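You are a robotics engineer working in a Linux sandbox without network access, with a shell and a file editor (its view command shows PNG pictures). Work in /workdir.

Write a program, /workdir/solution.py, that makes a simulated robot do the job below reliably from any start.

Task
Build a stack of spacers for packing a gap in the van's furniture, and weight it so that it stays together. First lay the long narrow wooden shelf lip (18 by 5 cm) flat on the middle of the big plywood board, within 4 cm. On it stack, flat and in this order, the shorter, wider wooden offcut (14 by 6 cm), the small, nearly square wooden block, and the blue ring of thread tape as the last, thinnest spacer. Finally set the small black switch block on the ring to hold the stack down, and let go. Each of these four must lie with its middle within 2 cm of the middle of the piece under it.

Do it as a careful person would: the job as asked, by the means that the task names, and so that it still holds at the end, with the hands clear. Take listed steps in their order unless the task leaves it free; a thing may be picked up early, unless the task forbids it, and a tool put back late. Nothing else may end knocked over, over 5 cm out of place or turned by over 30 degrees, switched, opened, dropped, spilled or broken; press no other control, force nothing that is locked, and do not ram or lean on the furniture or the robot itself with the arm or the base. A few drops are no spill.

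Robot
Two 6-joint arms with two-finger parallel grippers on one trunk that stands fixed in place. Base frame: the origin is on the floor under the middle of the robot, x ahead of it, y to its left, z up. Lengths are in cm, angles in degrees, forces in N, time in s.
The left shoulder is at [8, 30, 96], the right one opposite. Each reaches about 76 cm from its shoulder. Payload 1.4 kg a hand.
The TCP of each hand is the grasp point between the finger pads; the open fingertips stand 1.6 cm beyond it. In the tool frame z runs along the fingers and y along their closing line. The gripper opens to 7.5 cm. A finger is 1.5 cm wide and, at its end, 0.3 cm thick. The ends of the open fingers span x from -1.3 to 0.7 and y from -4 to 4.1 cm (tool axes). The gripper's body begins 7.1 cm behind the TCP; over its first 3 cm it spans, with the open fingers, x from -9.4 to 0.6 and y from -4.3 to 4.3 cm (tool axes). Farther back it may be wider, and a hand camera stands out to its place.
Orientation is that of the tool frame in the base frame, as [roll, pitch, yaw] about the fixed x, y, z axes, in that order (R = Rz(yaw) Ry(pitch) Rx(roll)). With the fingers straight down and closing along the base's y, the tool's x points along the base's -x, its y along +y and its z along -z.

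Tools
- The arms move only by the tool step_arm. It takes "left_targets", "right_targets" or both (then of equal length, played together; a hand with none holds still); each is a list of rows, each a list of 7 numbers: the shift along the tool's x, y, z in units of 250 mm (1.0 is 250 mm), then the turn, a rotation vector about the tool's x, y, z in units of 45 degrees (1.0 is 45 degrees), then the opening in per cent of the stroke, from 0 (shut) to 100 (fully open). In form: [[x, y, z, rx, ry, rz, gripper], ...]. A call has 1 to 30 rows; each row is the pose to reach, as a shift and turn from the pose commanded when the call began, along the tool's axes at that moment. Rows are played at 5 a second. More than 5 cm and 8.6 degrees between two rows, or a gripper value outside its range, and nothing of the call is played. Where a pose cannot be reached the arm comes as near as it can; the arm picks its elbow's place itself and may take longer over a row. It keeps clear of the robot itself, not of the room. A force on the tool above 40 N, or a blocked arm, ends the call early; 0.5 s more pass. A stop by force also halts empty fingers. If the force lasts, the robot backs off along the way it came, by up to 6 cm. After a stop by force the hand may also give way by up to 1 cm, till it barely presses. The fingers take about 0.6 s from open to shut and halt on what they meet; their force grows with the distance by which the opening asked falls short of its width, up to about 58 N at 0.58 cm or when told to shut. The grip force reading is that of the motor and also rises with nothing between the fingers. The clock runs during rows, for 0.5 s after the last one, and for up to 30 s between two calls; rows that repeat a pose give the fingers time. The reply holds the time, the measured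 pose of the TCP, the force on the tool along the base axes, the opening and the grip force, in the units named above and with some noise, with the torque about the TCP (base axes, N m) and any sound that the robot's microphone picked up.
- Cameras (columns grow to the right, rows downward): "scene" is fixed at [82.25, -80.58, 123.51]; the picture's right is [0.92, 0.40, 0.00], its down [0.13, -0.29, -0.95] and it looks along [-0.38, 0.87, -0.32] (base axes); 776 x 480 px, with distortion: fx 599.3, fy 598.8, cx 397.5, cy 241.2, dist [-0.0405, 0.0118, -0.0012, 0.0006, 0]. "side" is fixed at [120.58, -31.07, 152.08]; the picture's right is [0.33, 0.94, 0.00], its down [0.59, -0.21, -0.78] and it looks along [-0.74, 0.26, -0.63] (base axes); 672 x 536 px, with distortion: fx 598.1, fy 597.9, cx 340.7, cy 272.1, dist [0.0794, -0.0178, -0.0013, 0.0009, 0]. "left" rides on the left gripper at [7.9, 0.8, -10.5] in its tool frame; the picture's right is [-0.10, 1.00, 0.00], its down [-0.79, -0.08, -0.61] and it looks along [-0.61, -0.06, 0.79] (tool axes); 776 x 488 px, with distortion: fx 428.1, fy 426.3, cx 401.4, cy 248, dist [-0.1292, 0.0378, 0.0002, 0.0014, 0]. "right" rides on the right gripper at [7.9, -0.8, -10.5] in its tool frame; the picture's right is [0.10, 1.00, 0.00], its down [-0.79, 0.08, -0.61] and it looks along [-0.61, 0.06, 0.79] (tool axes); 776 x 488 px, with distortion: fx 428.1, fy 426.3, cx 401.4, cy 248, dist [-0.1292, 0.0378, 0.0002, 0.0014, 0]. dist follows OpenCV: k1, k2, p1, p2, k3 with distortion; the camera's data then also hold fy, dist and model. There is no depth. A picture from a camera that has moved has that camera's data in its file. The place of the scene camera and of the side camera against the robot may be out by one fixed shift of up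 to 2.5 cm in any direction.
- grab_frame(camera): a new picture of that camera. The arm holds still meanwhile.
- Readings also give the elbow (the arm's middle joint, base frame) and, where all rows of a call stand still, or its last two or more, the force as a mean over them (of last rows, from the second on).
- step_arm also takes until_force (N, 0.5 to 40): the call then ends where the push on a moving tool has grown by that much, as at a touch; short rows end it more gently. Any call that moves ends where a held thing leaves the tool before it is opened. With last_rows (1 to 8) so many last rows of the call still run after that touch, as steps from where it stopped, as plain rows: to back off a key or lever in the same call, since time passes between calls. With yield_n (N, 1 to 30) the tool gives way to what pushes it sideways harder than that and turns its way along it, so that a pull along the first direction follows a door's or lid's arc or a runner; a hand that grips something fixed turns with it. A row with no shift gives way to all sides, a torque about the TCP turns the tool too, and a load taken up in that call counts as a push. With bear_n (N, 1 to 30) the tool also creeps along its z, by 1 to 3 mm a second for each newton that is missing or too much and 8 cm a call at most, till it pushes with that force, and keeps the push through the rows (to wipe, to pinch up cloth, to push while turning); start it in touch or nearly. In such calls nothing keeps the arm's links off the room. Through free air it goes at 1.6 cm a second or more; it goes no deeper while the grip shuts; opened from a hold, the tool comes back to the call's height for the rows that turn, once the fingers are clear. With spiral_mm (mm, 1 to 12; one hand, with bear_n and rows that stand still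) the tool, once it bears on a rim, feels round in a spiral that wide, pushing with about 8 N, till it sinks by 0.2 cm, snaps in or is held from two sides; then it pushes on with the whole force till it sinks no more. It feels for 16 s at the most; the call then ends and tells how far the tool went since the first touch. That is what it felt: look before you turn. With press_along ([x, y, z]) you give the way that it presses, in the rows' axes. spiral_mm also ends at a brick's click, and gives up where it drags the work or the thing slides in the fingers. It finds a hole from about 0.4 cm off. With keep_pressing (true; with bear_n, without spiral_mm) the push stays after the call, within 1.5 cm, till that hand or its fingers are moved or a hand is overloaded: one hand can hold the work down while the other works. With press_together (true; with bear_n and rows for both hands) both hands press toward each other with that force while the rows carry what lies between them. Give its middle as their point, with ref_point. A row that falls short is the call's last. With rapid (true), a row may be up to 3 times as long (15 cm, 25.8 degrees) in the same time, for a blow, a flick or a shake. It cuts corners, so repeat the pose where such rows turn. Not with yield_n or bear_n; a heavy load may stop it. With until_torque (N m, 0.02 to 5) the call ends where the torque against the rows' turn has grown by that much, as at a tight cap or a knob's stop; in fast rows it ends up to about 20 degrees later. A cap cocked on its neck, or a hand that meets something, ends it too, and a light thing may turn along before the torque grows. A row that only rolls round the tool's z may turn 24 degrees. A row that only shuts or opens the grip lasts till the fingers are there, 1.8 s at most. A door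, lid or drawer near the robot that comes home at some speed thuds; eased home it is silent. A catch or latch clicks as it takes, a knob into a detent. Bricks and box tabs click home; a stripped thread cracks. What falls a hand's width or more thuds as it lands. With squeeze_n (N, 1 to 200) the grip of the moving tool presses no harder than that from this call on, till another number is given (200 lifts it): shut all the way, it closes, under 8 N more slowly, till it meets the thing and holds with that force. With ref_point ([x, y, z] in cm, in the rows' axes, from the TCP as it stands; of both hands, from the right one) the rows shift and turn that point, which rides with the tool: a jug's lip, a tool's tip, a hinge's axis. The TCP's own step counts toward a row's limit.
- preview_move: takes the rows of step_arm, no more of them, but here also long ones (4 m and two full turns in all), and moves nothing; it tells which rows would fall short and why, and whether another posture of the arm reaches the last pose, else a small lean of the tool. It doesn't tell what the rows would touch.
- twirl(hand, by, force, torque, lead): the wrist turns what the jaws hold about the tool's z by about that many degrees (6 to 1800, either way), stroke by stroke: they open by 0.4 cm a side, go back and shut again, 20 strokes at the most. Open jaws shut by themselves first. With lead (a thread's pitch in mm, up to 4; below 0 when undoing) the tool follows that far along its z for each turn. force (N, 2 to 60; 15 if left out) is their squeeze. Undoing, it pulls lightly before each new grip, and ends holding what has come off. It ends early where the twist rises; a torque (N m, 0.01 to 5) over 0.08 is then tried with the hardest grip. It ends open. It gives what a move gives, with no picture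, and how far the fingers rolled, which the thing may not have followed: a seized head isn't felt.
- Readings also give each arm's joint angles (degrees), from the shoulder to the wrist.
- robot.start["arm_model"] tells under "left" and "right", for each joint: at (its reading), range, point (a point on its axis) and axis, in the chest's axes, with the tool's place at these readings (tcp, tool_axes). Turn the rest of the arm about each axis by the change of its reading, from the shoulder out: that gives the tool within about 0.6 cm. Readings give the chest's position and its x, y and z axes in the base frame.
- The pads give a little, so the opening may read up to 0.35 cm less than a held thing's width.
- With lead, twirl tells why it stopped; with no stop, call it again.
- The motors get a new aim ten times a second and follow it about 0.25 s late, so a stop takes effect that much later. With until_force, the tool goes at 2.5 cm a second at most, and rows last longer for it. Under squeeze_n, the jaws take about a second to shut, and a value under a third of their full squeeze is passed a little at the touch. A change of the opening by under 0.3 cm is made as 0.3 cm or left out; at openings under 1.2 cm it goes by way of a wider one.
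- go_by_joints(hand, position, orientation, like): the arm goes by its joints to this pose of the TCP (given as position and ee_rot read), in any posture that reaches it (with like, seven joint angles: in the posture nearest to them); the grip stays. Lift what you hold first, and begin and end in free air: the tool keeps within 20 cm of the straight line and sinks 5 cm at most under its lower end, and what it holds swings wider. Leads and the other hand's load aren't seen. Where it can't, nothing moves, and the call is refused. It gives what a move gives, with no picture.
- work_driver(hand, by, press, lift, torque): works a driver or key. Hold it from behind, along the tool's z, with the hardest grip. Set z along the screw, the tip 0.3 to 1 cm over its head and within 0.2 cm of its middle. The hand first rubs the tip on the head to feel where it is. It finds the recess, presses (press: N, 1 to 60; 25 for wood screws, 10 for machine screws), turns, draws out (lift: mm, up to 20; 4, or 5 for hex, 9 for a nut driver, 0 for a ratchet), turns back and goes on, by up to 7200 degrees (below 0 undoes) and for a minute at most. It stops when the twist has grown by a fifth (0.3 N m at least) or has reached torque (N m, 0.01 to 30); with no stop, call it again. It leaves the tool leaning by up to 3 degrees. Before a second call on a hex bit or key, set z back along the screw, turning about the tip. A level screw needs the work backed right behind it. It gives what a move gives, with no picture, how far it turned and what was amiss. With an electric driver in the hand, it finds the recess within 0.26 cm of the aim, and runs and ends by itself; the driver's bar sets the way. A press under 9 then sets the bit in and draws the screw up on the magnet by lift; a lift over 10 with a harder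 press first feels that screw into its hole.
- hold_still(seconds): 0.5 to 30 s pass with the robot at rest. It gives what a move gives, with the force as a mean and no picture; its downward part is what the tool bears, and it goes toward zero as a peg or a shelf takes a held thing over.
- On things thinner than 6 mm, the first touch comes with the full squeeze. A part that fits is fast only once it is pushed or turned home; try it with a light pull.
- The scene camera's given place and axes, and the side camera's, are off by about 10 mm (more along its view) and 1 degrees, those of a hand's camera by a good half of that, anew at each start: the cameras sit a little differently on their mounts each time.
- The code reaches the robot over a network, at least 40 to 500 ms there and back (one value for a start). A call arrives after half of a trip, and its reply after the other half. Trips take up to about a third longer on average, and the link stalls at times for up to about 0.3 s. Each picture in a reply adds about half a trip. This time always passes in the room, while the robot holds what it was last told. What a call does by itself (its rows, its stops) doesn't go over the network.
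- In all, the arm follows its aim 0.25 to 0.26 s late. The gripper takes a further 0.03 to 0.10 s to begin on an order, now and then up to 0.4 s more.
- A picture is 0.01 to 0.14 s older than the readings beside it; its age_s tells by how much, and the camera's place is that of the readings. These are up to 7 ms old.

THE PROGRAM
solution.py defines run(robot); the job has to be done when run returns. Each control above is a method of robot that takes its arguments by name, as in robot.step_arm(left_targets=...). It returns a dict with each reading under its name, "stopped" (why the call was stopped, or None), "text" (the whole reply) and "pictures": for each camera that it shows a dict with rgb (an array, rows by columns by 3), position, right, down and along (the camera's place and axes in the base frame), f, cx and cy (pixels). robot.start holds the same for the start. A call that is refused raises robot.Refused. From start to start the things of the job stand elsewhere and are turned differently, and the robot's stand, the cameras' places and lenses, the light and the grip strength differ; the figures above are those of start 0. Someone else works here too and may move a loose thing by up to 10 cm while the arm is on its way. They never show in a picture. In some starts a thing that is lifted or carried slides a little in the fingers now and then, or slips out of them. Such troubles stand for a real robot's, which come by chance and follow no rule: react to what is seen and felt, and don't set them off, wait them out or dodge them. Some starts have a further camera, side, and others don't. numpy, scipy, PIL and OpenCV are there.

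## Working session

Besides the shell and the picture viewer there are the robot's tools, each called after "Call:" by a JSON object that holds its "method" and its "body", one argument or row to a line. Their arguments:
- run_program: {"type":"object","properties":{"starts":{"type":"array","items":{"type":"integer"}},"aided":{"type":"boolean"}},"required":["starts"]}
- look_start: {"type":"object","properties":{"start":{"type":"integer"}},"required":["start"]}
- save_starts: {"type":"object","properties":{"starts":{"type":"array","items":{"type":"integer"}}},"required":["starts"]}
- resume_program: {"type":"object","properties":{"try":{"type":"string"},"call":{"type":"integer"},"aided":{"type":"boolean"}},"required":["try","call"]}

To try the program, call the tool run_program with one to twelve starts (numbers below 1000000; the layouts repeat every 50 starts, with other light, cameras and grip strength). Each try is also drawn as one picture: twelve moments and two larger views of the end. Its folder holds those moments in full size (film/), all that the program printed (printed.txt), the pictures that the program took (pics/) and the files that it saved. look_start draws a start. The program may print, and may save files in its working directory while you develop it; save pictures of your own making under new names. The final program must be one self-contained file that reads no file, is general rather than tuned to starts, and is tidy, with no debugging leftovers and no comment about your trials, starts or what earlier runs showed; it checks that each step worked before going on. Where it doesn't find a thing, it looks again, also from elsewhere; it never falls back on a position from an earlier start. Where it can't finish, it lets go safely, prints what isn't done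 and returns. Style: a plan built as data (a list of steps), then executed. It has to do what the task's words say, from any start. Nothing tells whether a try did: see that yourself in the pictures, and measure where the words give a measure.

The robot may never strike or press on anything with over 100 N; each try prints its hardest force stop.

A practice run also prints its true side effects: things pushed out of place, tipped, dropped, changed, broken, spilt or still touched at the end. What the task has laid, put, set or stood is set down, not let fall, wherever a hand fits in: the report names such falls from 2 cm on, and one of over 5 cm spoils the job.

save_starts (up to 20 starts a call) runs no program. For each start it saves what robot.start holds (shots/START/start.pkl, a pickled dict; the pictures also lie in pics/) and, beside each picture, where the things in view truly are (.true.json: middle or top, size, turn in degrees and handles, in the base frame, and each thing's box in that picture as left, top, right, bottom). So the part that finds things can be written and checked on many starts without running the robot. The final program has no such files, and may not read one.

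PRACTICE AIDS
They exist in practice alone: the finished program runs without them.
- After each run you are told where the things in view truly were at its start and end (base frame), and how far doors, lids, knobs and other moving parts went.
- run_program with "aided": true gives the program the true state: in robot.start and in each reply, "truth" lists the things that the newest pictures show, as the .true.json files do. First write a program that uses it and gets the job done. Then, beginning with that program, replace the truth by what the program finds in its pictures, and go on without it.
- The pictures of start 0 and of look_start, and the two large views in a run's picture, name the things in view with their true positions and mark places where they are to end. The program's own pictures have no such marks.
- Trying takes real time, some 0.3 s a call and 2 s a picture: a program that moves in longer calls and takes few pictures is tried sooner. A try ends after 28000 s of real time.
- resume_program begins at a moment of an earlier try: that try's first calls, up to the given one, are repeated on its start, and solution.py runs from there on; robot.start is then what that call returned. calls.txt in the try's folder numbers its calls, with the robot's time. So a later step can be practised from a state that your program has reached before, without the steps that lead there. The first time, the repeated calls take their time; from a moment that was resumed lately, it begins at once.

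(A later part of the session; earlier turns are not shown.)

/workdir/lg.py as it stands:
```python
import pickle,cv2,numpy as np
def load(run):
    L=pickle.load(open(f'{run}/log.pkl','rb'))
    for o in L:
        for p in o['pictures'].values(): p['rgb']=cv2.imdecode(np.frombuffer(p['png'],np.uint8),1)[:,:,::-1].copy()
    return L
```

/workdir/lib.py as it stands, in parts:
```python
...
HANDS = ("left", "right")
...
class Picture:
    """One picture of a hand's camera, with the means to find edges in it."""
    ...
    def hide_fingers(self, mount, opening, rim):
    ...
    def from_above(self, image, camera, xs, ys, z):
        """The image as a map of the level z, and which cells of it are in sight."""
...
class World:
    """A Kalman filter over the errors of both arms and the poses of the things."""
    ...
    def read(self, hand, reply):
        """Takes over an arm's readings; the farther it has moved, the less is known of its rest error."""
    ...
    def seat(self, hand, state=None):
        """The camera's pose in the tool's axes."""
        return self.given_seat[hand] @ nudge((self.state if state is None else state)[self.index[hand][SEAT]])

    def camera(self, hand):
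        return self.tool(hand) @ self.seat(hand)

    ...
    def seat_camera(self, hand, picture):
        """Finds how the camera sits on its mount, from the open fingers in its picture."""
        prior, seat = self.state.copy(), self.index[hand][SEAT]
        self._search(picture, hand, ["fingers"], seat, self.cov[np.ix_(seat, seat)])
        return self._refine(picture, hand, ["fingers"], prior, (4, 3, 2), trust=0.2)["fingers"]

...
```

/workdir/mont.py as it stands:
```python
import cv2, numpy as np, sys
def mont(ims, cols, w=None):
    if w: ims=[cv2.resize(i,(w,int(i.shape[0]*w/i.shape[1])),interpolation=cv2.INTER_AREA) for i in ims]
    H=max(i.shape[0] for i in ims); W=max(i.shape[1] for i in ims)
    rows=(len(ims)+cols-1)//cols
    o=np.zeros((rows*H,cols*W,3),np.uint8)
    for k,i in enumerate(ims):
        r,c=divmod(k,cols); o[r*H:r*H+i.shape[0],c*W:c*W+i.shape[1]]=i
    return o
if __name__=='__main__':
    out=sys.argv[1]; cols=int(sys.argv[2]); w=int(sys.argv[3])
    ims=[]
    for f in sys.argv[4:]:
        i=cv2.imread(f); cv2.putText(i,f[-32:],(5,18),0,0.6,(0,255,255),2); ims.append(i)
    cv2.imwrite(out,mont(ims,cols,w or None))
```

Call:
{"method": "run_program", "body": {
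  "starts": [110,112,115,126,130,135,139,158],
  "aided": true
}}

```text
start 110: the program ran to its end; ended at 69 s after 26 calls; force stops 0; side effects: none; picture: runs/009_start110/film.png
truly, at the start (base frame, cm): shelf lip middle [64.4, 32.1, 90.9], turned -41.0 degrees; plywood offcut middle [65.7, 3.2, 90.9], turned 42.0 degrees; bamboo offcut middle [63.4, -21.4, 90.9], turned 180.0 degrees; mounting block middle [53.0, -7.0, 90.9], turned 90.0 degrees; thread tape middle [53.0, 5.0, 90.8], turned 90.0 degrees; switch block middle [53.0, 17.0, 91.5], turned 90.0 degrees; first pronged nut middle [53.0, -7.0, 92.5], slid to 0.0 (shut 0.0, open 0.8); pliers drawer middle [68.8, -52.8, 76.5], slid to 0.0 (shut 0.0, open 36.8); strip fuse middle [77.0, 42.0, 90.6], turned -93.0 degrees; insulating tape middle [77.0, 14.0, 90.9], turned -90.0 degrees; relays drawer middle [68.5, -4.3, 74.8], slid to 0.0 (shut 0.0, open 36.8); strip fuse middle [81.0, 42.0, 90.6], turned -93.0 degrees; test probe middle [81.5, 29.5, 90.5], turned 180.0 degrees; test probe middle [81.5, 22.5, 90.5], turned -180.0 degrees; wire connector middle [77.0, -7.0, 90.8], turned -60.0 degrees; main bench second door middle [51.9, 44.2, 48.4], turned to 0.0 degrees (shut 0.0, open 105.0)
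truly, at the end (base frame, cm): shelf lip middle [64.4, 32.1, 90.9], turned -41.0 degrees; plywood offcut middle [65.7, 3.2, 90.9], turned 42.0 degrees; bamboo offcut middle [63.4, -21.4, 90.9], turned 180.0 degrees; mounting block middle [53.0, -7.0, 90.9], turned 90.0 degrees; thread tape middle [53.0, 5.0, 90.8], turned 90.0 degrees; switch block middle [53.0, 17.0, 91.5], turned 90.0 degrees; first pronged nut middle [53.0, -7.0, 92.5], slid to 0.0 (shut 0.0, open 0.8)
truly, parts that move: first pronged nut slides from 0 (shut) to 8 (open) mm: 0 at the start, 0 to 0 on the way, 0 at the end; pliers drawer slides from 0 (shut) to 368 (open) mm: 0 at the start, 0 to 0 on the way, 0 at the end; relays drawer slides from 0 (shut) to 368 (open) mm: 0 at the start, 0 to 0 on the way, 0 at the end; main bench second door turns from 0 (shut) to 105 (open) degrees: 0 at the start, 0 to 0 on the way, 0 at the end

start 112: the program ran to its end; ended at 74 s after 26 calls; force stops 0; side effects: none; picture: runs/009_start112/film.png
truly, at the start (base frame, cm): shelf lip middle [52.8, 38.3, 90.9], turned 135.0 degrees; plywood offcut middle [65.7, 3.2, 90.9], turned 42.0 degrees; bamboo offcut middle [61.8, -22.0, 90.9], turned 180.0 degrees; mounting block middle [53.0, -7.0, 90.9], turned 90.0 degrees; thread tape middle [53.0, 5.0, 90.8], turned 90.0 degrees; switch block middle [53.0, 17.0, 91.5], turned 90.0 degrees; first pronged nut middle [53.0, -7.0, 92.5], slid to 0.0 (shut 0.0, open 0.8); pliers drawer middle [68.8, -52.8, 76.5], slid to 0.0 (shut 0.0, open 36.8); relays drawer middle [68.5, -4.3, 74.8], slid to 0.0 (shut 0.0, open 36.8); wire connector middle [77.0, -7.0, 90.8], turned -60.0 degrees; wire connector middle [80.0, -11.0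, 90.8], turned -100.0 degrees
truly, at the end (base frame, cm): shelf lip middle [52.8, 38.3, 90.9], turned 135.0 degrees; plywood offcut middle [65.7, 3.2, 90.9], turned 42.0 degrees; bamboo offcut middle [61.8, -22.0, 90.9], turned 180.0 degrees; mounting block middle [53.0, -7.0, 90.9], turned 90.0 degrees; thread tape middle [53.0, 5.0, 90.8], turned 90.0 degrees; switch block middle [53.0, 17.0, 91.5], turned 90.0 degrees; first pronged nut middle [53.0, -7.0, 92.5], slid to 0.0 (shut 0.0, open 0.8)
truly, parts that move: first pronged nut slides from 0 (shut) to 8 (open) mm: 0 at the start, 0 to 0 on the way, 0 at the end; pliers drawer slides from 0 (shut) to 368 (open) mm: 0 at the start, 0 to 0 on the way, 0 at the end; relays drawer slides from 0 (shut) to 368 (open) mm: 0 at the start, 0 to 0 on the way, 0 at the end

start 115: the program ran to its end; ended at 67 s after 26 calls; force stops 0; side effects: none; picture: runs/009_start115/film.png
truly, at the start (base frame, cm): shelf lip middle [54.3, 34.9, 90.9], turned -68.0 degrees; plywood offcut middle [55.7, -1.8, 90.9], turned 42.0 degrees; bamboo offcut middle [53.7, -29.2, 90.9], turned 180.0 degrees; mounting block middle [43.0, -12.0, 90.9], turned 90.0 degrees; thread tape middle [43.0, 0.0, 90.8], turned 90.0 degrees; switch block middle [43.0, 12.0, 91.5], turned 90.0 degrees; first pronged nut middle [43.0, -12.0, 92.5], slid to 0.0 (shut 0.0, open 0.8); battery lead middle [66.5, 65.1, 90.9], turned -90.0 degrees; relays drawer middle [58.5, -9.3, 74.8], slid to 0.0 (shut 0.0, open 36.8); strip fuse middle [67.0, 37.0, 90.6], turned -93.0 degrees; battery lead middle [70.5, 65.1, 90.9], turned -90.0 degrees; wire connector middle [67.0, -12.0, 90.8], turned -60.0 degrees; pliers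 drawer middle [58.8, -57.8, 76.5], slid to 0.0 (shut 0.0, open 36.8); strip fuse middle [71.0, 37.0, 90.6], turned -93.0 degrees; wire connector middle [70.0, -16.0, 90.8], turned -100.0 degrees; battery lead middle [74.5, 65.1, 90.9], turned -90.0 degrees
truly, at the end (base frame, cm): shelf lip middle [54.3, 34.9, 90.9], turned -68.0 degrees; plywood offcut middle [55.7, -1.8, 90.9], turned 42.0 degrees; bamboo offcut middle [53.7, -29.2, 90.9], turned 180.0 degrees; mounting block middle [43.0, -12.0, 90.9], turned 90.0 degrees; thread tape middle [43.0, 0.0, 90.8], turned 90.0 degrees; switch block middle [43.0, 12.0, 91.5], turned 90.0 degrees; first pronged nut middle [43.0, -12.0, 92.5], slid to 0.0 (shut 0.0, open 0.8); strip fuse middle [67.0, 37.0, 90.6], turned -93.0 degrees; strip fuse middle [71.0, 37.0, 90.6], turned -93.0 degrees
truly, parts that move: first pronged nut slides from 0 (shut) to 8 (open) mm: 0 at the start, 0 to 0 on the way, 0 at the end; relays drawer slides from 0 (shut) to 368 (open) mm: 0 at the start, 0 to 0 on the way, 0 at the end; pliers drawer slides from 0 (shut) to 368 (open) mm: 0 at the start, 0 to 0 on the way, 0 at the end

start 126: the program ran to its end; ended at 73 s after 26 calls; force stops 0; side effects: none; picture: runs/009_start126/film.png
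truly, at the start (base frame, cm): shelf lip middle [64.9, 32.1, 90.9], turned 126.0 degrees; plywood offcut middle [65.7, 3.2, 90.9], turned 42.0 degrees; bamboo offcut middle [60.8, -25.4, 90.9], turned 180.0 degrees; mounting block middle [53.0, -7.0, 90.9], turned 90.0 degrees; thread tape middle [53.0, 5.0, 90.8], turned 90.0 degrees; switch block middle [53.0, 17.0, 91.5], turned 90.0 degrees; first pronged nut middle [53.0, -7.0, 92.5], slid to 0.0 (shut 0.0, open 0.8); pliers drawer middle [68.8, -52.8, 76.5], slid to 0.0 (shut 0.0, open 36.8); strip fuse middle [77.0, 42.0, 90.6], turned -93.0 degrees; insulating tape middle [77.0, 14.0, 90.9], turned -90.0 degrees; relays drawer middle [68.5, -4.3, 74.8], slid to 0.0 (shut 0.0, open 36.8); test probe middle [81.5, 29.5, 90.5], turned 180.0 degrees; strip fuse middle [81.0, 42.0, 90.6], turned -93.0 degrees; test probe middle [81.5, 22.5, 90.5], turned -180.0 degrees; wire connector middle [77.0, -7.0, 90.8], turned -60.0 degrees; wire connector middle [80.0, -11.0, 90.8], turned -100.0 degrees
truly, at the end (base frame, cm): shelf lip middle [64.9, 32.1, 90.9], turned 126.0 degrees; plywood offcut middle [65.7, 3.2, 90.9], turned 42.0 degrees; bamboo offcut middle [60.8, -25.4, 90.9], turned 180.0 degrees; mounting block middle [53.0, -7.0, 90.9], turned 90.0 degrees; thread tape middle [53.0, 5.0, 90.8], turned 90.0 degrees; switch block middle [53.0, 17.0, 91.5], turned 90.0 degrees; first pronged nut middle [53.0, -7.0, 92.5], slid to 0.0 (shut 0.0, open 0.8)
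truly, parts that move: first pronged nut slides from 0 (shut) to 8 (open) mm: 0 at the start, 0 to 0 on the way, 0 at the end; pliers drawer slides from 0 (shut) to 368 (open) mm: 0 at the start, 0 to 0 on the way, 0 at the end; relays drawer slides from 0 (shut) to 368 (open) mm: 0 at the start, 0 to 0 on the way, 0 at the end

start 130: the program ran to its end; ended at 66 s after 26 calls; force stops 0; side effects: none; picture: runs/009_start130/film.png
truly, at the start (base frame, cm): shelf lip middle [48.2, 30.8, 90.9], turned 78.0 degrees; plywood offcut middle [55.7, -6.8, 90.9], turned 42.0 degrees; bamboo offcut middle [48.3, -30.3, 90.9], turned 180.0 degrees; mounting block middle [43.0, -17.0, 90.9], turned 90.0 degrees; thread tape middle [43.0, -5.0, 90.8], turned 90.0 degrees; switch block middle [43.0, 7.0, 91.5], turned 90.0 degrees; first pronged nut middle [43.0, -17.0, 92.5], slid to 0.0 (shut 0.0, open 0.8); relays drawer middle [58.5, -14.3, 74.8], slid to 0.0 (shut 0.0, open 36.8); strip fuse middle [67.0, 32.0, 90.6], turned -93.0 degrees; wire connector middle [67.0, -17.0, 90.8], turned -60.0 degrees; wire connector middle [70.0, -21.0, 90.8], turned -100.0 degrees; strip fuse middle [71.0, 32.0, 90.6], turned -93.0 degrees; main bench second door middle [41.9, 34.2, 48.4], turned to 0.0 degrees (shut 0.0, open 105.0); test probe middle [71.5, 19.5, 90.5], turned 180.0 degrees; cable lug middle [75.0, 29.9, 90.7], turned -75.0 degrees; pliers drawer middle [58.8, -62.8, 76.5], slid to 0.0 (shut 0.0, open 36.8)
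truly, at the end (base frame, cm): shelf lip middle [48.2, 30.8, 90.9], turned 78.0 degrees; plywood offcut middle [55.7, -6.8, 90.9], turned 42.0 degrees; bamboo offcut middle [48.3, -30.3, 90.9], turned 180.0 degrees; mounting block middle [43.0, -17.0, 90.9], turned 90.0 degrees; thread tape middle [43.0, -5.0, 90.8], turned 90.0 degrees; switch block middle [43.0, 7.0, 91.5], turned 90.0 degrees; first pronged nut middle [43.0, -17.0, 92.5], slid to 0.0 (shut 0.0, open 0.8); strip fuse middle [67.0, 32.0, 90.6], turned -93.0 degrees; wire connector middle [67.0, -17.0, 90.8], turned -60.0 degrees; strip fuse middle [71.0, 32.0, 90.6], turned -93.0 degrees; wire connector middle [70.0, -21.0, 90.8], turned -100.0 degrees
truly, parts that move: first pronged nut slides from 0 (shut) to 8 (open) mm: 0 at the start, 0 to 0 on the way, 0 at the end; relays drawer slides from 0 (shut) to 368 (open) mm: 0 at the start, 0 to 0 on the way, 0 at the end; main bench second door turns from 0 (shut) to 105 (open) degrees: 0 at the start, 0 to 0 on the way, 0 at the end; pliers drawer slides from 0 (shut) to 368 (open) mm: 0 at the start, 0 to 0 on the way, 0 at the end

start 135: the program ran to its end; ended at 66 s after 26 calls; force stops 0; side effects: none; picture: runs/009_start135/film.png
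truly, at the start (base frame, cm): shelf lip middle [53.2, 24.3, 90.9], turned -35.0 degrees; plywood offcut middle [65.7, -6.8, 90.9], turned 42.0 degrees; bamboo offcut middle [59.1, -40.6, 90.9], turned 180.0 degrees; mounting block middle [53.0, -17.0, 90.9], turned 90.0 degrees; thread tape middle [53.0, -5.0, 90.8], turned 90.0 degrees; switch block middle [53.0, 7.0, 91.5], turned 90.0 degrees; first pronged nut middle [53.0, -17.0, 92.5], slid to 0.0 (shut 0.0, open 0.8); relays drawer middle [68.5, -14.3, 74.8], slid to 0.0 (shut 0.0, open 36.8); strip fuse middle [77.0, 32.0, 90.6], turned -93.0 degrees; wire connector middle [77.0, -17.0, 90.8], turned -60.0 degrees; strip fuse middle [81.0, 32.0, 90.6], turned -93.0 degrees; wire connector middle [80.0, -21.0, 90.8], turned -100.0 degrees; main bench second door middle [51.9, 34.2, 48.4], turned to 0.0 degrees (shut 0.0, open 105.0); test probe middle [81.5, 19.5, 90.5], turned 180.0 degrees
truly, at the end (base frame, cm): shelf lip middle [53.2, 24.3, 90.9], turned -35.0 degrees; plywood offcut middle [65.7, -6.8, 90.9], turned 42.0 degrees; bamboo offcut middle [59.1, -40.6, 90.9], turned 180.0 degrees; mounting block middle [53.0, -17.0, 90.9], turned 90.0 degrees; thread tape middle [53.0, -5.0, 90.8], turned 90.0 degrees; switch block middle [53.0, 7.0, 91.5], turned 90.0 degrees; first pronged nut middle [53.0, -17.0, 92.5], slid to 0.0 (shut 0.0, open 0.8)
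truly, parts that move: first pronged nut slides from 0 (shut) to 8 (open) mm: 0 at the start, 0 to 0 on the way, 0 at the end; relays drawer slides from 0 (shut) to 368 (open) mm: 0 at the start, 0 to 0 on the way, 0 at the end; main bench second door turns from 0 (shut) to 105 (open) degrees: 0 at the start, 0 to 0 on the way, 0 at the end

start 139: the program ran to its end; ended at 67 s after 26 calls; force stops 0; side effects: none; picture: runs/009_start139/film.png
truly, at the start (base frame, cm): shelf lip middle [52.8, 27.6, 90.9], turned -2.0 degrees; plywood offcut middle [55.7, -6.8, 90.9], turned 42.0 degrees; bamboo offcut middle [44.7, -37.5, 90.9], turned 180.0 degrees; mounting block middle [43.0, -17.0, 90.9], turned 90.0 degrees; thread tape middle [43.0, -5.0, 90.8], turned 90.0 degrees; switch block middle [43.0, 7.0, 91.5], turned 90.0 degrees; first pronged nut middle [43.0, -17.0, 92.5], slid to 0.0 (shut 0.0, open 0.8); relays drawer middle [58.5, -14.3, 74.8], slid to 0.0 (shut 0.0, open 36.8); strip fuse middle [67.0, 32.0, 90.6], turned -93.0 degrees; wire connector middle [67.0, -17.0, 90.8], turned -60.0 degrees; wire connector middle [70.0, -21.0, 90.8], turned -100.0 degrees; strip fuse middle [71.0, 32.0, 90.6], turned -93.0 degrees; main bench second door middle [41.9, 34.2, 48.4], turned to 0.0 degrees (shut 0.0, open 105.0); test probe middle [71.5, 19.5, 90.5], turned 180.0 degrees; cable lug middle [75.0, 29.9, 90.7], turned -75.0 degrees; pliers drawer middle [58.8, -62.8, 76.5], slid to 0.0 (shut 0.0, open 36.8)
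truly, at the end (base frame, cm): shelf lip middle [52.8, 27.6, 90.9], turned -2.0 degrees; plywood offcut middle [55.7, -6.8, 90.9], turned 42.0 degrees; bamboo offcut middle [44.7, -37.5, 90.9], turned 180.0 degrees; mounting block middle [43.0, -17.0, 90.9], turned 90.0 degrees; thread tape middle [43.0, -5.0, 90.8], turned 90.0 degrees; switch block middle [43.0, 7.0, 91.5], turned 90.0 degrees; first pronged nut middle [43.0, -17.0, 92.5], slid to 0.0 (shut 0.0, open 0.8); strip fuse middle [67.0, 32.0, 90.6], turned -93.0 degrees; strip fuse middle [71.0, 32.0, 90.6], turned -93.0 degrees; wire connector middle [67.0, -17.0, 90.8], turned -60.0 degrees
truly, parts that move: first pronged nut slides from 0 (shut) to 8 (open) mm: 0 at the start, 0 to 0 on the way, 0 at the end; relays drawer slides from 0 (shut) to 368 (open) mm: 0 at the start, 0 to 0 on the way, 0 at the end; main bench second door turns from 0 (shut) to 105 (open) degrees: 0 at the start, 0 to 0 on the way, 0 at the end; pliers drawer slides from 0 (shut) to 368 (open) mm: 0 at the start, 0 to 0 on the way, 0 at the end

start 158: the program ran to its end; ended at 67 s after 26 calls; force stops 0; side effects: none; picture: runs/009_start158/film.png
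truly, at the start (base frame, cm): shelf lip middle [53.4, 23.4, 90.9], turned 47.0 degrees; plywood offcut middle [65.7, -6.8, 90.9], turned 42.0 degrees; bamboo offcut middle [54.9, -31.5, 90.9], turned 180.0 degrees; mounting block middle [53.0, -17.0, 90.9], turned 90.0 degrees; thread tape middle [53.0, -5.0, 90.8], turned 90.0 degrees; switch block middle [53.0, 7.0, 91.5], turned 90.0 degrees; first pronged nut middle [53.0, -17.0, 92.5], slid to 0.0 (shut 0.0, open 0.8); relays drawer middle [68.5, -14.3, 74.8], slid to 0.0 (shut 0.0, open 36.8); strip fuse middle [77.0, 32.0, 90.6], turned -93.0 degrees; wire connector middle [77.0, -17.0, 90.8], turned -60.0 degrees; wire connector middle [80.0, -21.0, 90.8], turned -100.0 degrees; strip fuse middle [81.0, 32.0, 90.6], turned -93.0 degrees; main bench second door middle [51.9, 34.2, 48.4], turned to 0.0 degrees (shut 0.0, open 105.0); test probe middle [81.5, 19.5, 90.5], turned 180.0 degrees
truly, at the end (base frame, cm): shelf lip middle [53.4, 23.4, 90.9], turned 47.0 degrees; plywood offcut middle [65.7, -6.8, 90.9], turned 42.0 degrees; bamboo offcut middle [54.9, -31.5, 90.9], turned 180.0 degrees; mounting block middle [53.0, -17.0, 90.9], turned 90.0 degrees; thread tape middle [53.0, -5.0, 90.8], turned 90.0 degrees; switch block middle [53.0, 7.0, 91.5], turned 90.0 degrees; first pronged nut middle [53.0, -17.0, 92.5], slid to 0.0 (shut 0.0, open 0.8)
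truly, parts that move: first pronged nut slides from 0 (shut) to 8 (open) mm: 0 at the start, 0 to 0 on the way, 0 at the end; relays drawer slides from 0 (shut) to 368 (open) mm: 0 at the start, 0 to 0 on the way, 0 at the end; main bench second door turns from 0 (shut) to 105 (open) degrees: 0 at the start, 0 to 0 on the way, 0 at the end
```

```bash
cd /workdir; cat > det0.py <<'EOF'
from dev import *
xs=np.arange(30,86,.3); ys=np.arange(-56,56,.3); ims=[]
for run in sorted(glob.glob('runs/009_*')):
    L=load(run); w=World(L[0]); k=0
    for o in L[1:]:
        if o['call']=='step_arm': [w.read(h,o) for h in HANDS]; continue
        k+=1
        if k not in (1,2,5,6,7): continue
        h=list(o['pictures'])[0]; pic=Picture(o['pictures'][h]); w.seat_camera(h,pic); pic.hide_fingers(w.seat(h),7.5,8)
        rgb,seen=pic.from_above(pic.rgb,w.camera(h),xs,ys,91.8)
        ims+=[(rgb*seen[...,None])[::-1,::-1,::-1].astype(np.uint8)]
cv2.imwrite('v/a.png',mont(ims,5))
EOF
python det0.py
```

```text
(no output)
```

View /workdir/v/a.png

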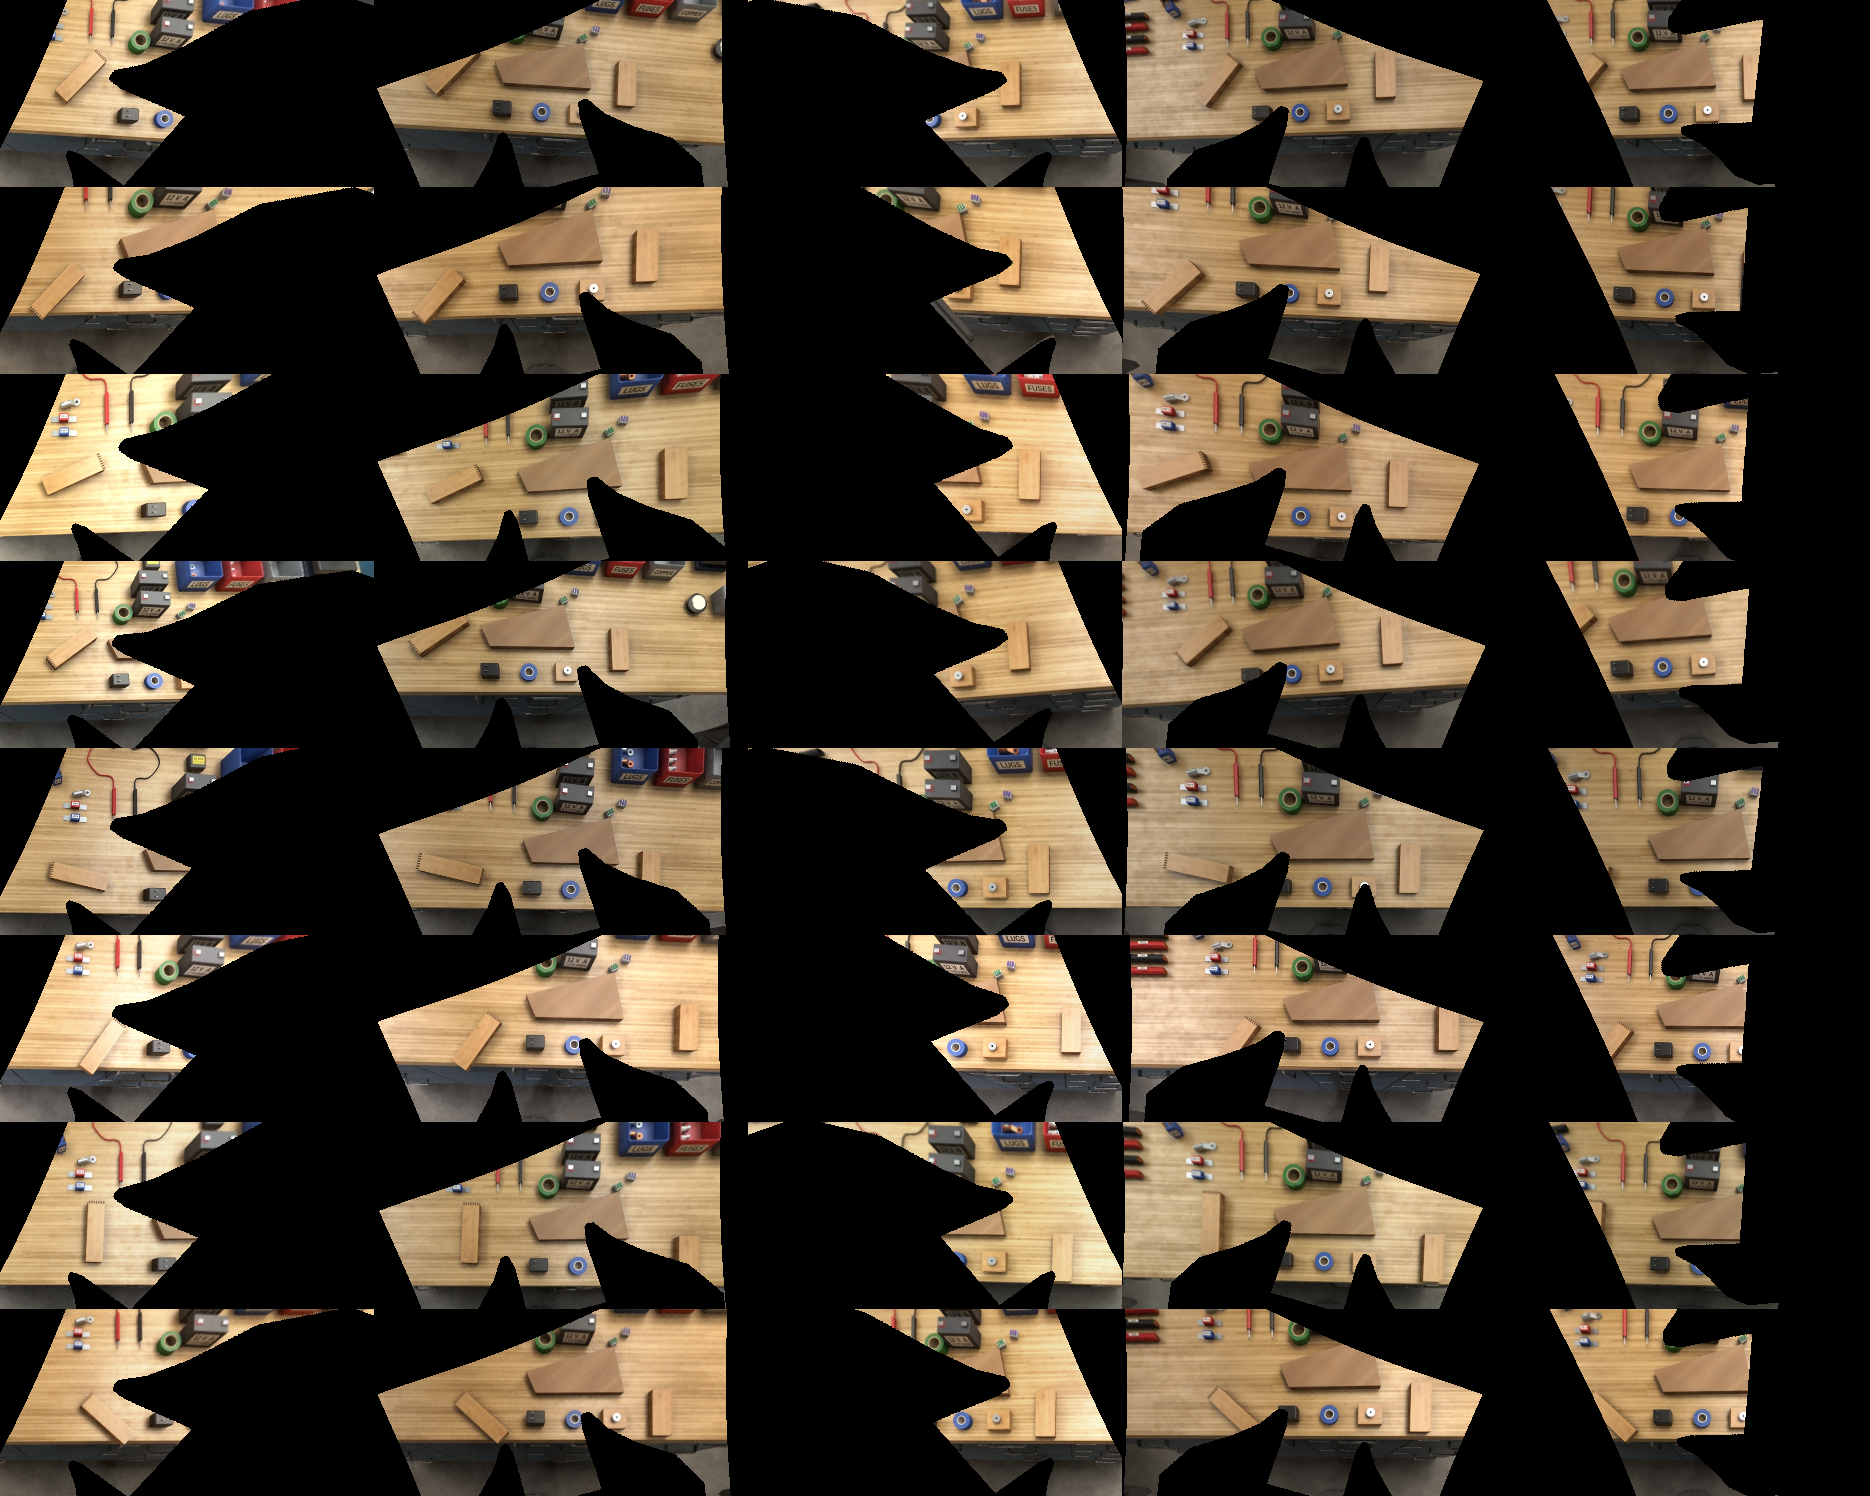

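```bash
cd /workdir && ls && wc -l src/*.py && cat build.sh && cat src/a_geometry.py src/b_shapes.py
```

```text
base.py
build.sh
cal1.py
cal10.py
cal2.py
cal3.py
cal4.py
cal5.py
cal6.py
cal7.pkl
cal7.py
cal8.py
cal9.py
chk1.py
det0.py
dev.py
dim1.py
exp1.py
exp2.py
exp3.py
exp4.py
exp5.py
exp6.py
exp7.py
fing.pkl
fr1.py
hook.py
kin.py
lg.py
lib.py
look1.py
mont.py
pics
runs
shots
solution.py
src
start0
v
vis0.py
vis1.py
  169 src/a_geometry.py
  105 src/b_shapes.py
  117 src/c_picture.py
  276 src/d_world.py
   79 src/f_arm.py
  746 total
#!/bin/bash
cd /workdir; cat src/[a-y]_*.py > lib.py
"""Stacks four spacers on the plywood board and weights them with the switch block.

The hand cameras fit edge models of the things and of the fingers. One filter keeps the
things' poses together with each arm's own errors, so the fingers are steered by where
they really are. Lengths are in cm; angles are in degrees unless they are rotation vectors.
"""
from dataclasses import dataclass, field

import cv2
import numpy as np

HANDS = ("left", "right")
SIDE = {"left": 1, "right": -1}
BENCH_Z = 90.0
UP = np.array([0.0, 0.0, 1.0])


# ---------------------------------------------------------------- geometry

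def turn(vector):
    return cv2.Rodrigues(np.asarray(vector, float))[0]


def turn_vector(rotation):
    skew = (rotation - rotation.T)[[2, 0, 1], [1, 2, 0]] / 2
    sine, cosine = np.linalg.norm(skew), (np.trace(rotation) - 1) / 2
    if cosine < -0.9:
        return cv2.Rodrigues(np.ascontiguousarray(rotation))[0].ravel()
    return skew * (np.arctan2(sine, cosine) / sine if sine > 1e-12 else 1.0)


def frame(position=(0, 0, 0), rotation=None):
    pose = np.eye(4)
    pose[:3, 3] = position
    if rotation is not None:
        left, _, right = np.linalg.svd(rotation)
        pose[:3, :3] = left @ right
    return pose


def nudge(six):
    """The frame of a shift and a rotation vector."""
    pose = np.eye(4)
    pose[:3, 3], pose[:3, :3] = six[:3], turn(six[3:])
    return pose


def inverse(pose):
    back = np.eye(4)
    back[:3, :3] = pose[:3, :3].T
    back[:3, 3] = -back[:3, :3] @ pose[:3, 3]
    return back


def apply(pose, points):
    return np.asarray(points) @ pose[:3, :3].T + pose[:3, 3]


def shifted(pose, by):
    return frame(by) @ pose


def flat(x, y, z, yaw):
    return nudge([x, y, z, 0, 0, np.radians(yaw)])


def yaw_of(pose):
    return np.degrees(np.arctan2(pose[1, 0], pose[0, 0]))


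def lean_of(pose):
    return np.degrees(np.arccos(np.clip(pose[2, 2], -1, 1)))


def wrap(angle, period=360):
    return (angle + period / 2) % period - period / 2


def ahead(heading):
    return np.array([np.cos(np.radians(heading)), np.sin(np.radians(heading)), 0.0])


def tool_frame(position, heading, tilt):
    """Jaws level, fingers tilted from straight down toward the heading, camera behind them."""
    sine, cosine = np.sin(np.radians(tilt)), np.cos(np.radians(tilt))
    x, z = -cosine * ahead(heading) - sine * UP, sine * ahead(heading) - cosine * UP
    return frame(position, np.column_stack([x, np.cross(z, x), z]))


def apart(a, b):
    """The distance and the angle between two poses."""
    angle = np.linalg.norm(turn_vector(a[:3, :3].T @ b[:3, :3]))
    return np.linalg.norm(a[:3, 3] - b[:3, 3]), np.degrees(angle)


def between(a, b, share):
    pose = a @ nudge(np.r_[0, 0, 0, share * turn_vector(a[:3, :3].T @ b[:3, :3])])
    pose[:3, 3] = a[:3, 3] + share * (b[:3, 3] - a[:3, 3])
    return pose


def read_pose(reply, hand):
    roll, pitch, yaw = np.radians(reply[hand + "_ee_rot"])
    return frame(reply[hand + "_position"], turn([0, 0, yaw]) @ turn([0, pitch, 0]) @ turn([roll, 0, 0]))


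class Kinematics:
    """An arm's six joints, from the model that the robot gives."""

    def __init__(self, start, hand):
        model, chest = start["arm_model"][hand], np.array(start["chest position"])
        self.used = np.linalg.norm(model["axis"], axis=1) > 0.5
        self.at, self.range, self.points, axes = (
            np.array(model[key], float)[self.used] for key in ("at", "range", "point", "axis"))
        self.points += chest
        self.axes = axes / np.linalg.norm(axes, axis=1)[:, None]
        self.tool = frame(chest + model["tcp"], np.array(model["tool_axes"]).T)

    def chain(self, joints):
        """The tool's pose, a point on each joint's axis, and the axes."""
        pose, points, axes = np.eye(4), np.empty((6, 3)), np.empty((6, 3))
        for i, angle in enumerate(np.radians(joints - self.at)):
            points[i], axes[i] = apply(pose, self.points[i]), pose[:3, :3] @ self.axes[i]
            link = np.eye(4)
            link[:3, :3] = turn(self.axes[i] * angle)
            link[:3, 3] = self.points[i] - link[:3, :3] @ self.points[i]
            pose = pose @ link
        return pose @ self.tool, points, axes

    def forward(self, joints):
        return self.chain(joints)[0]

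    def solve(self, goal, seed, margin=1.0):
        """The joints that reach the goal, or None."""
        joints, last = np.array(seed, float), np.inf
        for count in range(40):
            pose, points, axes = self.chain(joints)
            error = np.r_[goal[:3, 3] - pose[:3, 3], 20 * turn_vector(goal[:3, :3] @ pose[:3, :3].T)]
            size = np.linalg.norm(error)
            if size < 0.005:
                return joints
            if count > 8 and size > 0.97 * last:
                break
            slope = np.vstack([np.cross(axes, pose[:3, 3] - points).T, 20 * axes.T])
            step = np.degrees(np.linalg.solve(slope.T @ slope + min(size, 2) * np.eye(6), slope.T @ error))
            step *= min(1, 30 / abs(step).max())
            joints = np.clip(joints + step, self.range[:, 0] + margin, self.range[:, 1] - margin)
            last = size
        return None

    def sample(self, path, cm, degrees=None):
        """A path of joint readings, cut into steps of the tool no longer than these."""
        samples = [path[0]]
        for a, b in zip(path, path[1:]):
            distance, angle = apart(self.forward(a), self.forward(b))
            if distance > cm or angle > (degrees or 2.2 * cm):
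                count = int(max(distance / cm, angle / (degrees or 2.2 * cm))) + 1
                samples += self.sample(list(np.linspace(a, b, count + 1)), cm, degrees)[1:]
            else:
                samples.append(b)
        return samples

    def loads(self, joints):
        """About how hard the arm's own weight turns each joint, in units of 3 N m."""
        pose, points, axes = self.chain(joints)
        masses = [(2, 0.9, points[2]), (3, 0.7, points[3]), (4, 0.4, points[4]),
                  (6, 1.0, apply(pose, [-4, 0, -11]))]
        return np.array([sum(mass * np.cross(place - points[i], -UP) @ axes[i]
                             for last, mass, place in masses if i < last) for i in range(6)]) / 30


# ---------------------------------------------------------------- shapes

def rectangle(length, width, rounding=0.0):
    signs = np.array([[1, 1], [-1, 1], [-1, -1], [1, -1]])
    return np.array([sign * ([length / 2 - rounding, width / 2 - rounding]) + rounding * ahead(90 * i + angle)[:2]
                     for i, sign in enumerate(signs) for angle in ((0, 45, 90) if rounding else (0,))])


def circle(diameter, corners):
    angles = np.arange(corners) * 2 * np.pi / corners
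    return np.c_[np.cos(angles), np.sin(angles)] * diameter / 2 * (1 + np.pi ** 2 / (3 * corners ** 2))


# Which way the log colour changes from outside an edge to inside it.
TONES = {"wood": (1, -1.55, 0.55), "blue": (-1, 0, 1), "black": (-1, -1, -1), "steel": (-1, 0, 1),
         "lit": (1, 1, 1), "shaded": (0, -1, -1), "any": (0, 0, 0)}


class Prism:
    """An upright prism over a convex outline, in its thing's own axes."""

    def __init__(self, outline, low, high, tone):
        self.outline, self.low, self.high, self.tone = np.array(outline, float), low, high, tone
        along = np.roll(self.outline, -1, axis=0) - self.outline
        outward = np.c_[along[:, 1], -along[:, 0], np.zeros(len(along))]
        outward /= np.linalg.norm(outward, axis=1)[:, None]
        self.normals = np.vstack([outward, UP, -UP])
        self.offsets = np.r_[(outward[:, :2] * self.outline).sum(axis=1), high, -low]

    def corners(self):
        return np.array([[x, y, z] for z in (self.low, self.high) for x, y in self.outline])

    def distance(self, points):
        """Roughly how far the points lie outside; below zero inside."""
        beyond = points @ self.normals.T - self.offsets
        side, level = beyond[..., :-2].max(axis=-1), beyond[..., -2:].max(axis=-1)
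        return np.hypot(np.maximum(side, 0), np.maximum(level, 0)) + np.minimum(np.maximum(side, level), 0)

    def hides(self, points, eye, rim):
        room = self.offsets + rim - points @ self.normals.T
        rate = (eye - points) @ self.normals.T
        share = room / np.where(abs(rate) < 1e-9, 1e-9, rate)
        return np.where(rate < 0, share, 0).max(axis=1).clip(0) < np.where(rate >= 0, share, 1).min(axis=1)

    def edges(self, eye):
        """The edges in sight, each as its two ends, a way into its face, and its tone."""
        facing = self.normals @ eye > self.offsets
        sides, top, bottom = facing[:-2], facing[-2], facing[-1]
        wall = "shaded" if self.tone == "wood" else self.tone
        crease = {"wood": "lit", "blue": "any"}.get(self.tone)
        found = []
        for i, a in enumerate(self.outline):
            b = self.outline[(i + 1) % len(sides)]
            for z, cap, down, tone in ((self.high, top, -UP, self.tone), (self.low, bottom, UP, wall)):
                if cap and sides[i]:
                    found.append((np.r_[a, z], np.r_[b, z], -self.normals[i], crease))
                elif cap:
                    found.append((np.r_[a, z], np.r_[b, z], -self.normals[i], tone))
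                elif sides[i]:
                    found.append((np.r_[a, z], np.r_[b, z], down, wall))
            if sides[i] != sides[i - 1]:
                inward = (b if sides[i] else self.outline[i - 1]) - a
                found.append((np.r_[a, self.low], np.r_[a, self.high], np.r_[inward, 0], wall))
        return [edge for edge in found if edge[3]]


@dataclass
class Shape:
    title: str
    body: Prism
    period: float = 180          # the turn after which it looks the same; 0 if round
    fittings: list = field(default_factory=list)

    @property
    def parts(self):
        return [self.body] + self.fittings

    @property
    def top(self):
        return max(part.high for part in self.parts)


SHAPES = {
    "board": Shape("plywood board",
                   Prism([[-4.65, -13.2], [9.27, -10.05], [1.56, 16.7], [-4.95, 13.78]], 0, 1.77, "wood"), 360),
    "lip": Shape("shelf lip", Prism(rectangle(18, 4.97), 0, 1.87, "wood")),
    "offcut": Shape("offcut", Prism(rectangle(14, 5.97), 0, 1.87, "wood")),
    "block": Shape("small block", Prism(rectangle(6.98, 5.97), 0, 1.85, "wood"),
                   fittings=[Prism(circle(2.36, 16), 2.73, 2.84, "steel")]),
    "ring": Shape("tape ring", Prism(circle(5.39, 32), 0, 1.49, "blue"), 0),
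    "switch": Shape("switch block", Prism(rectangle(5.46, 3.98, 0.33), 0.03, 2.9, "black")),
}

# One open finger in the tool's axes, y counted from its pad: the two outlines that the
# hand's camera sees, and the rest of its bulk.
FINGER_BACK = np.array([[0.57, 0, 1.39], [-0.68, 0, 1.3], [-2.93, 0, -1.71]])
FINGER_FRONT = np.array([[0.53, 0.32, 1.39], [0.97, 0.51, -1.85], [1.28, 1.13, -4.21]])
FINGER_ROOT = np.array([[0.6, 2.5, -5.2], [0.6, 2.5, -7.0], [0.6, 0, -7.0], [-7.0, 0, -6.8]])
FULL_OPENING = 7.5


def finger_points(points, opening, side):
    return (points + [0, opening / 2, 0]) * [1, side, 1]
```

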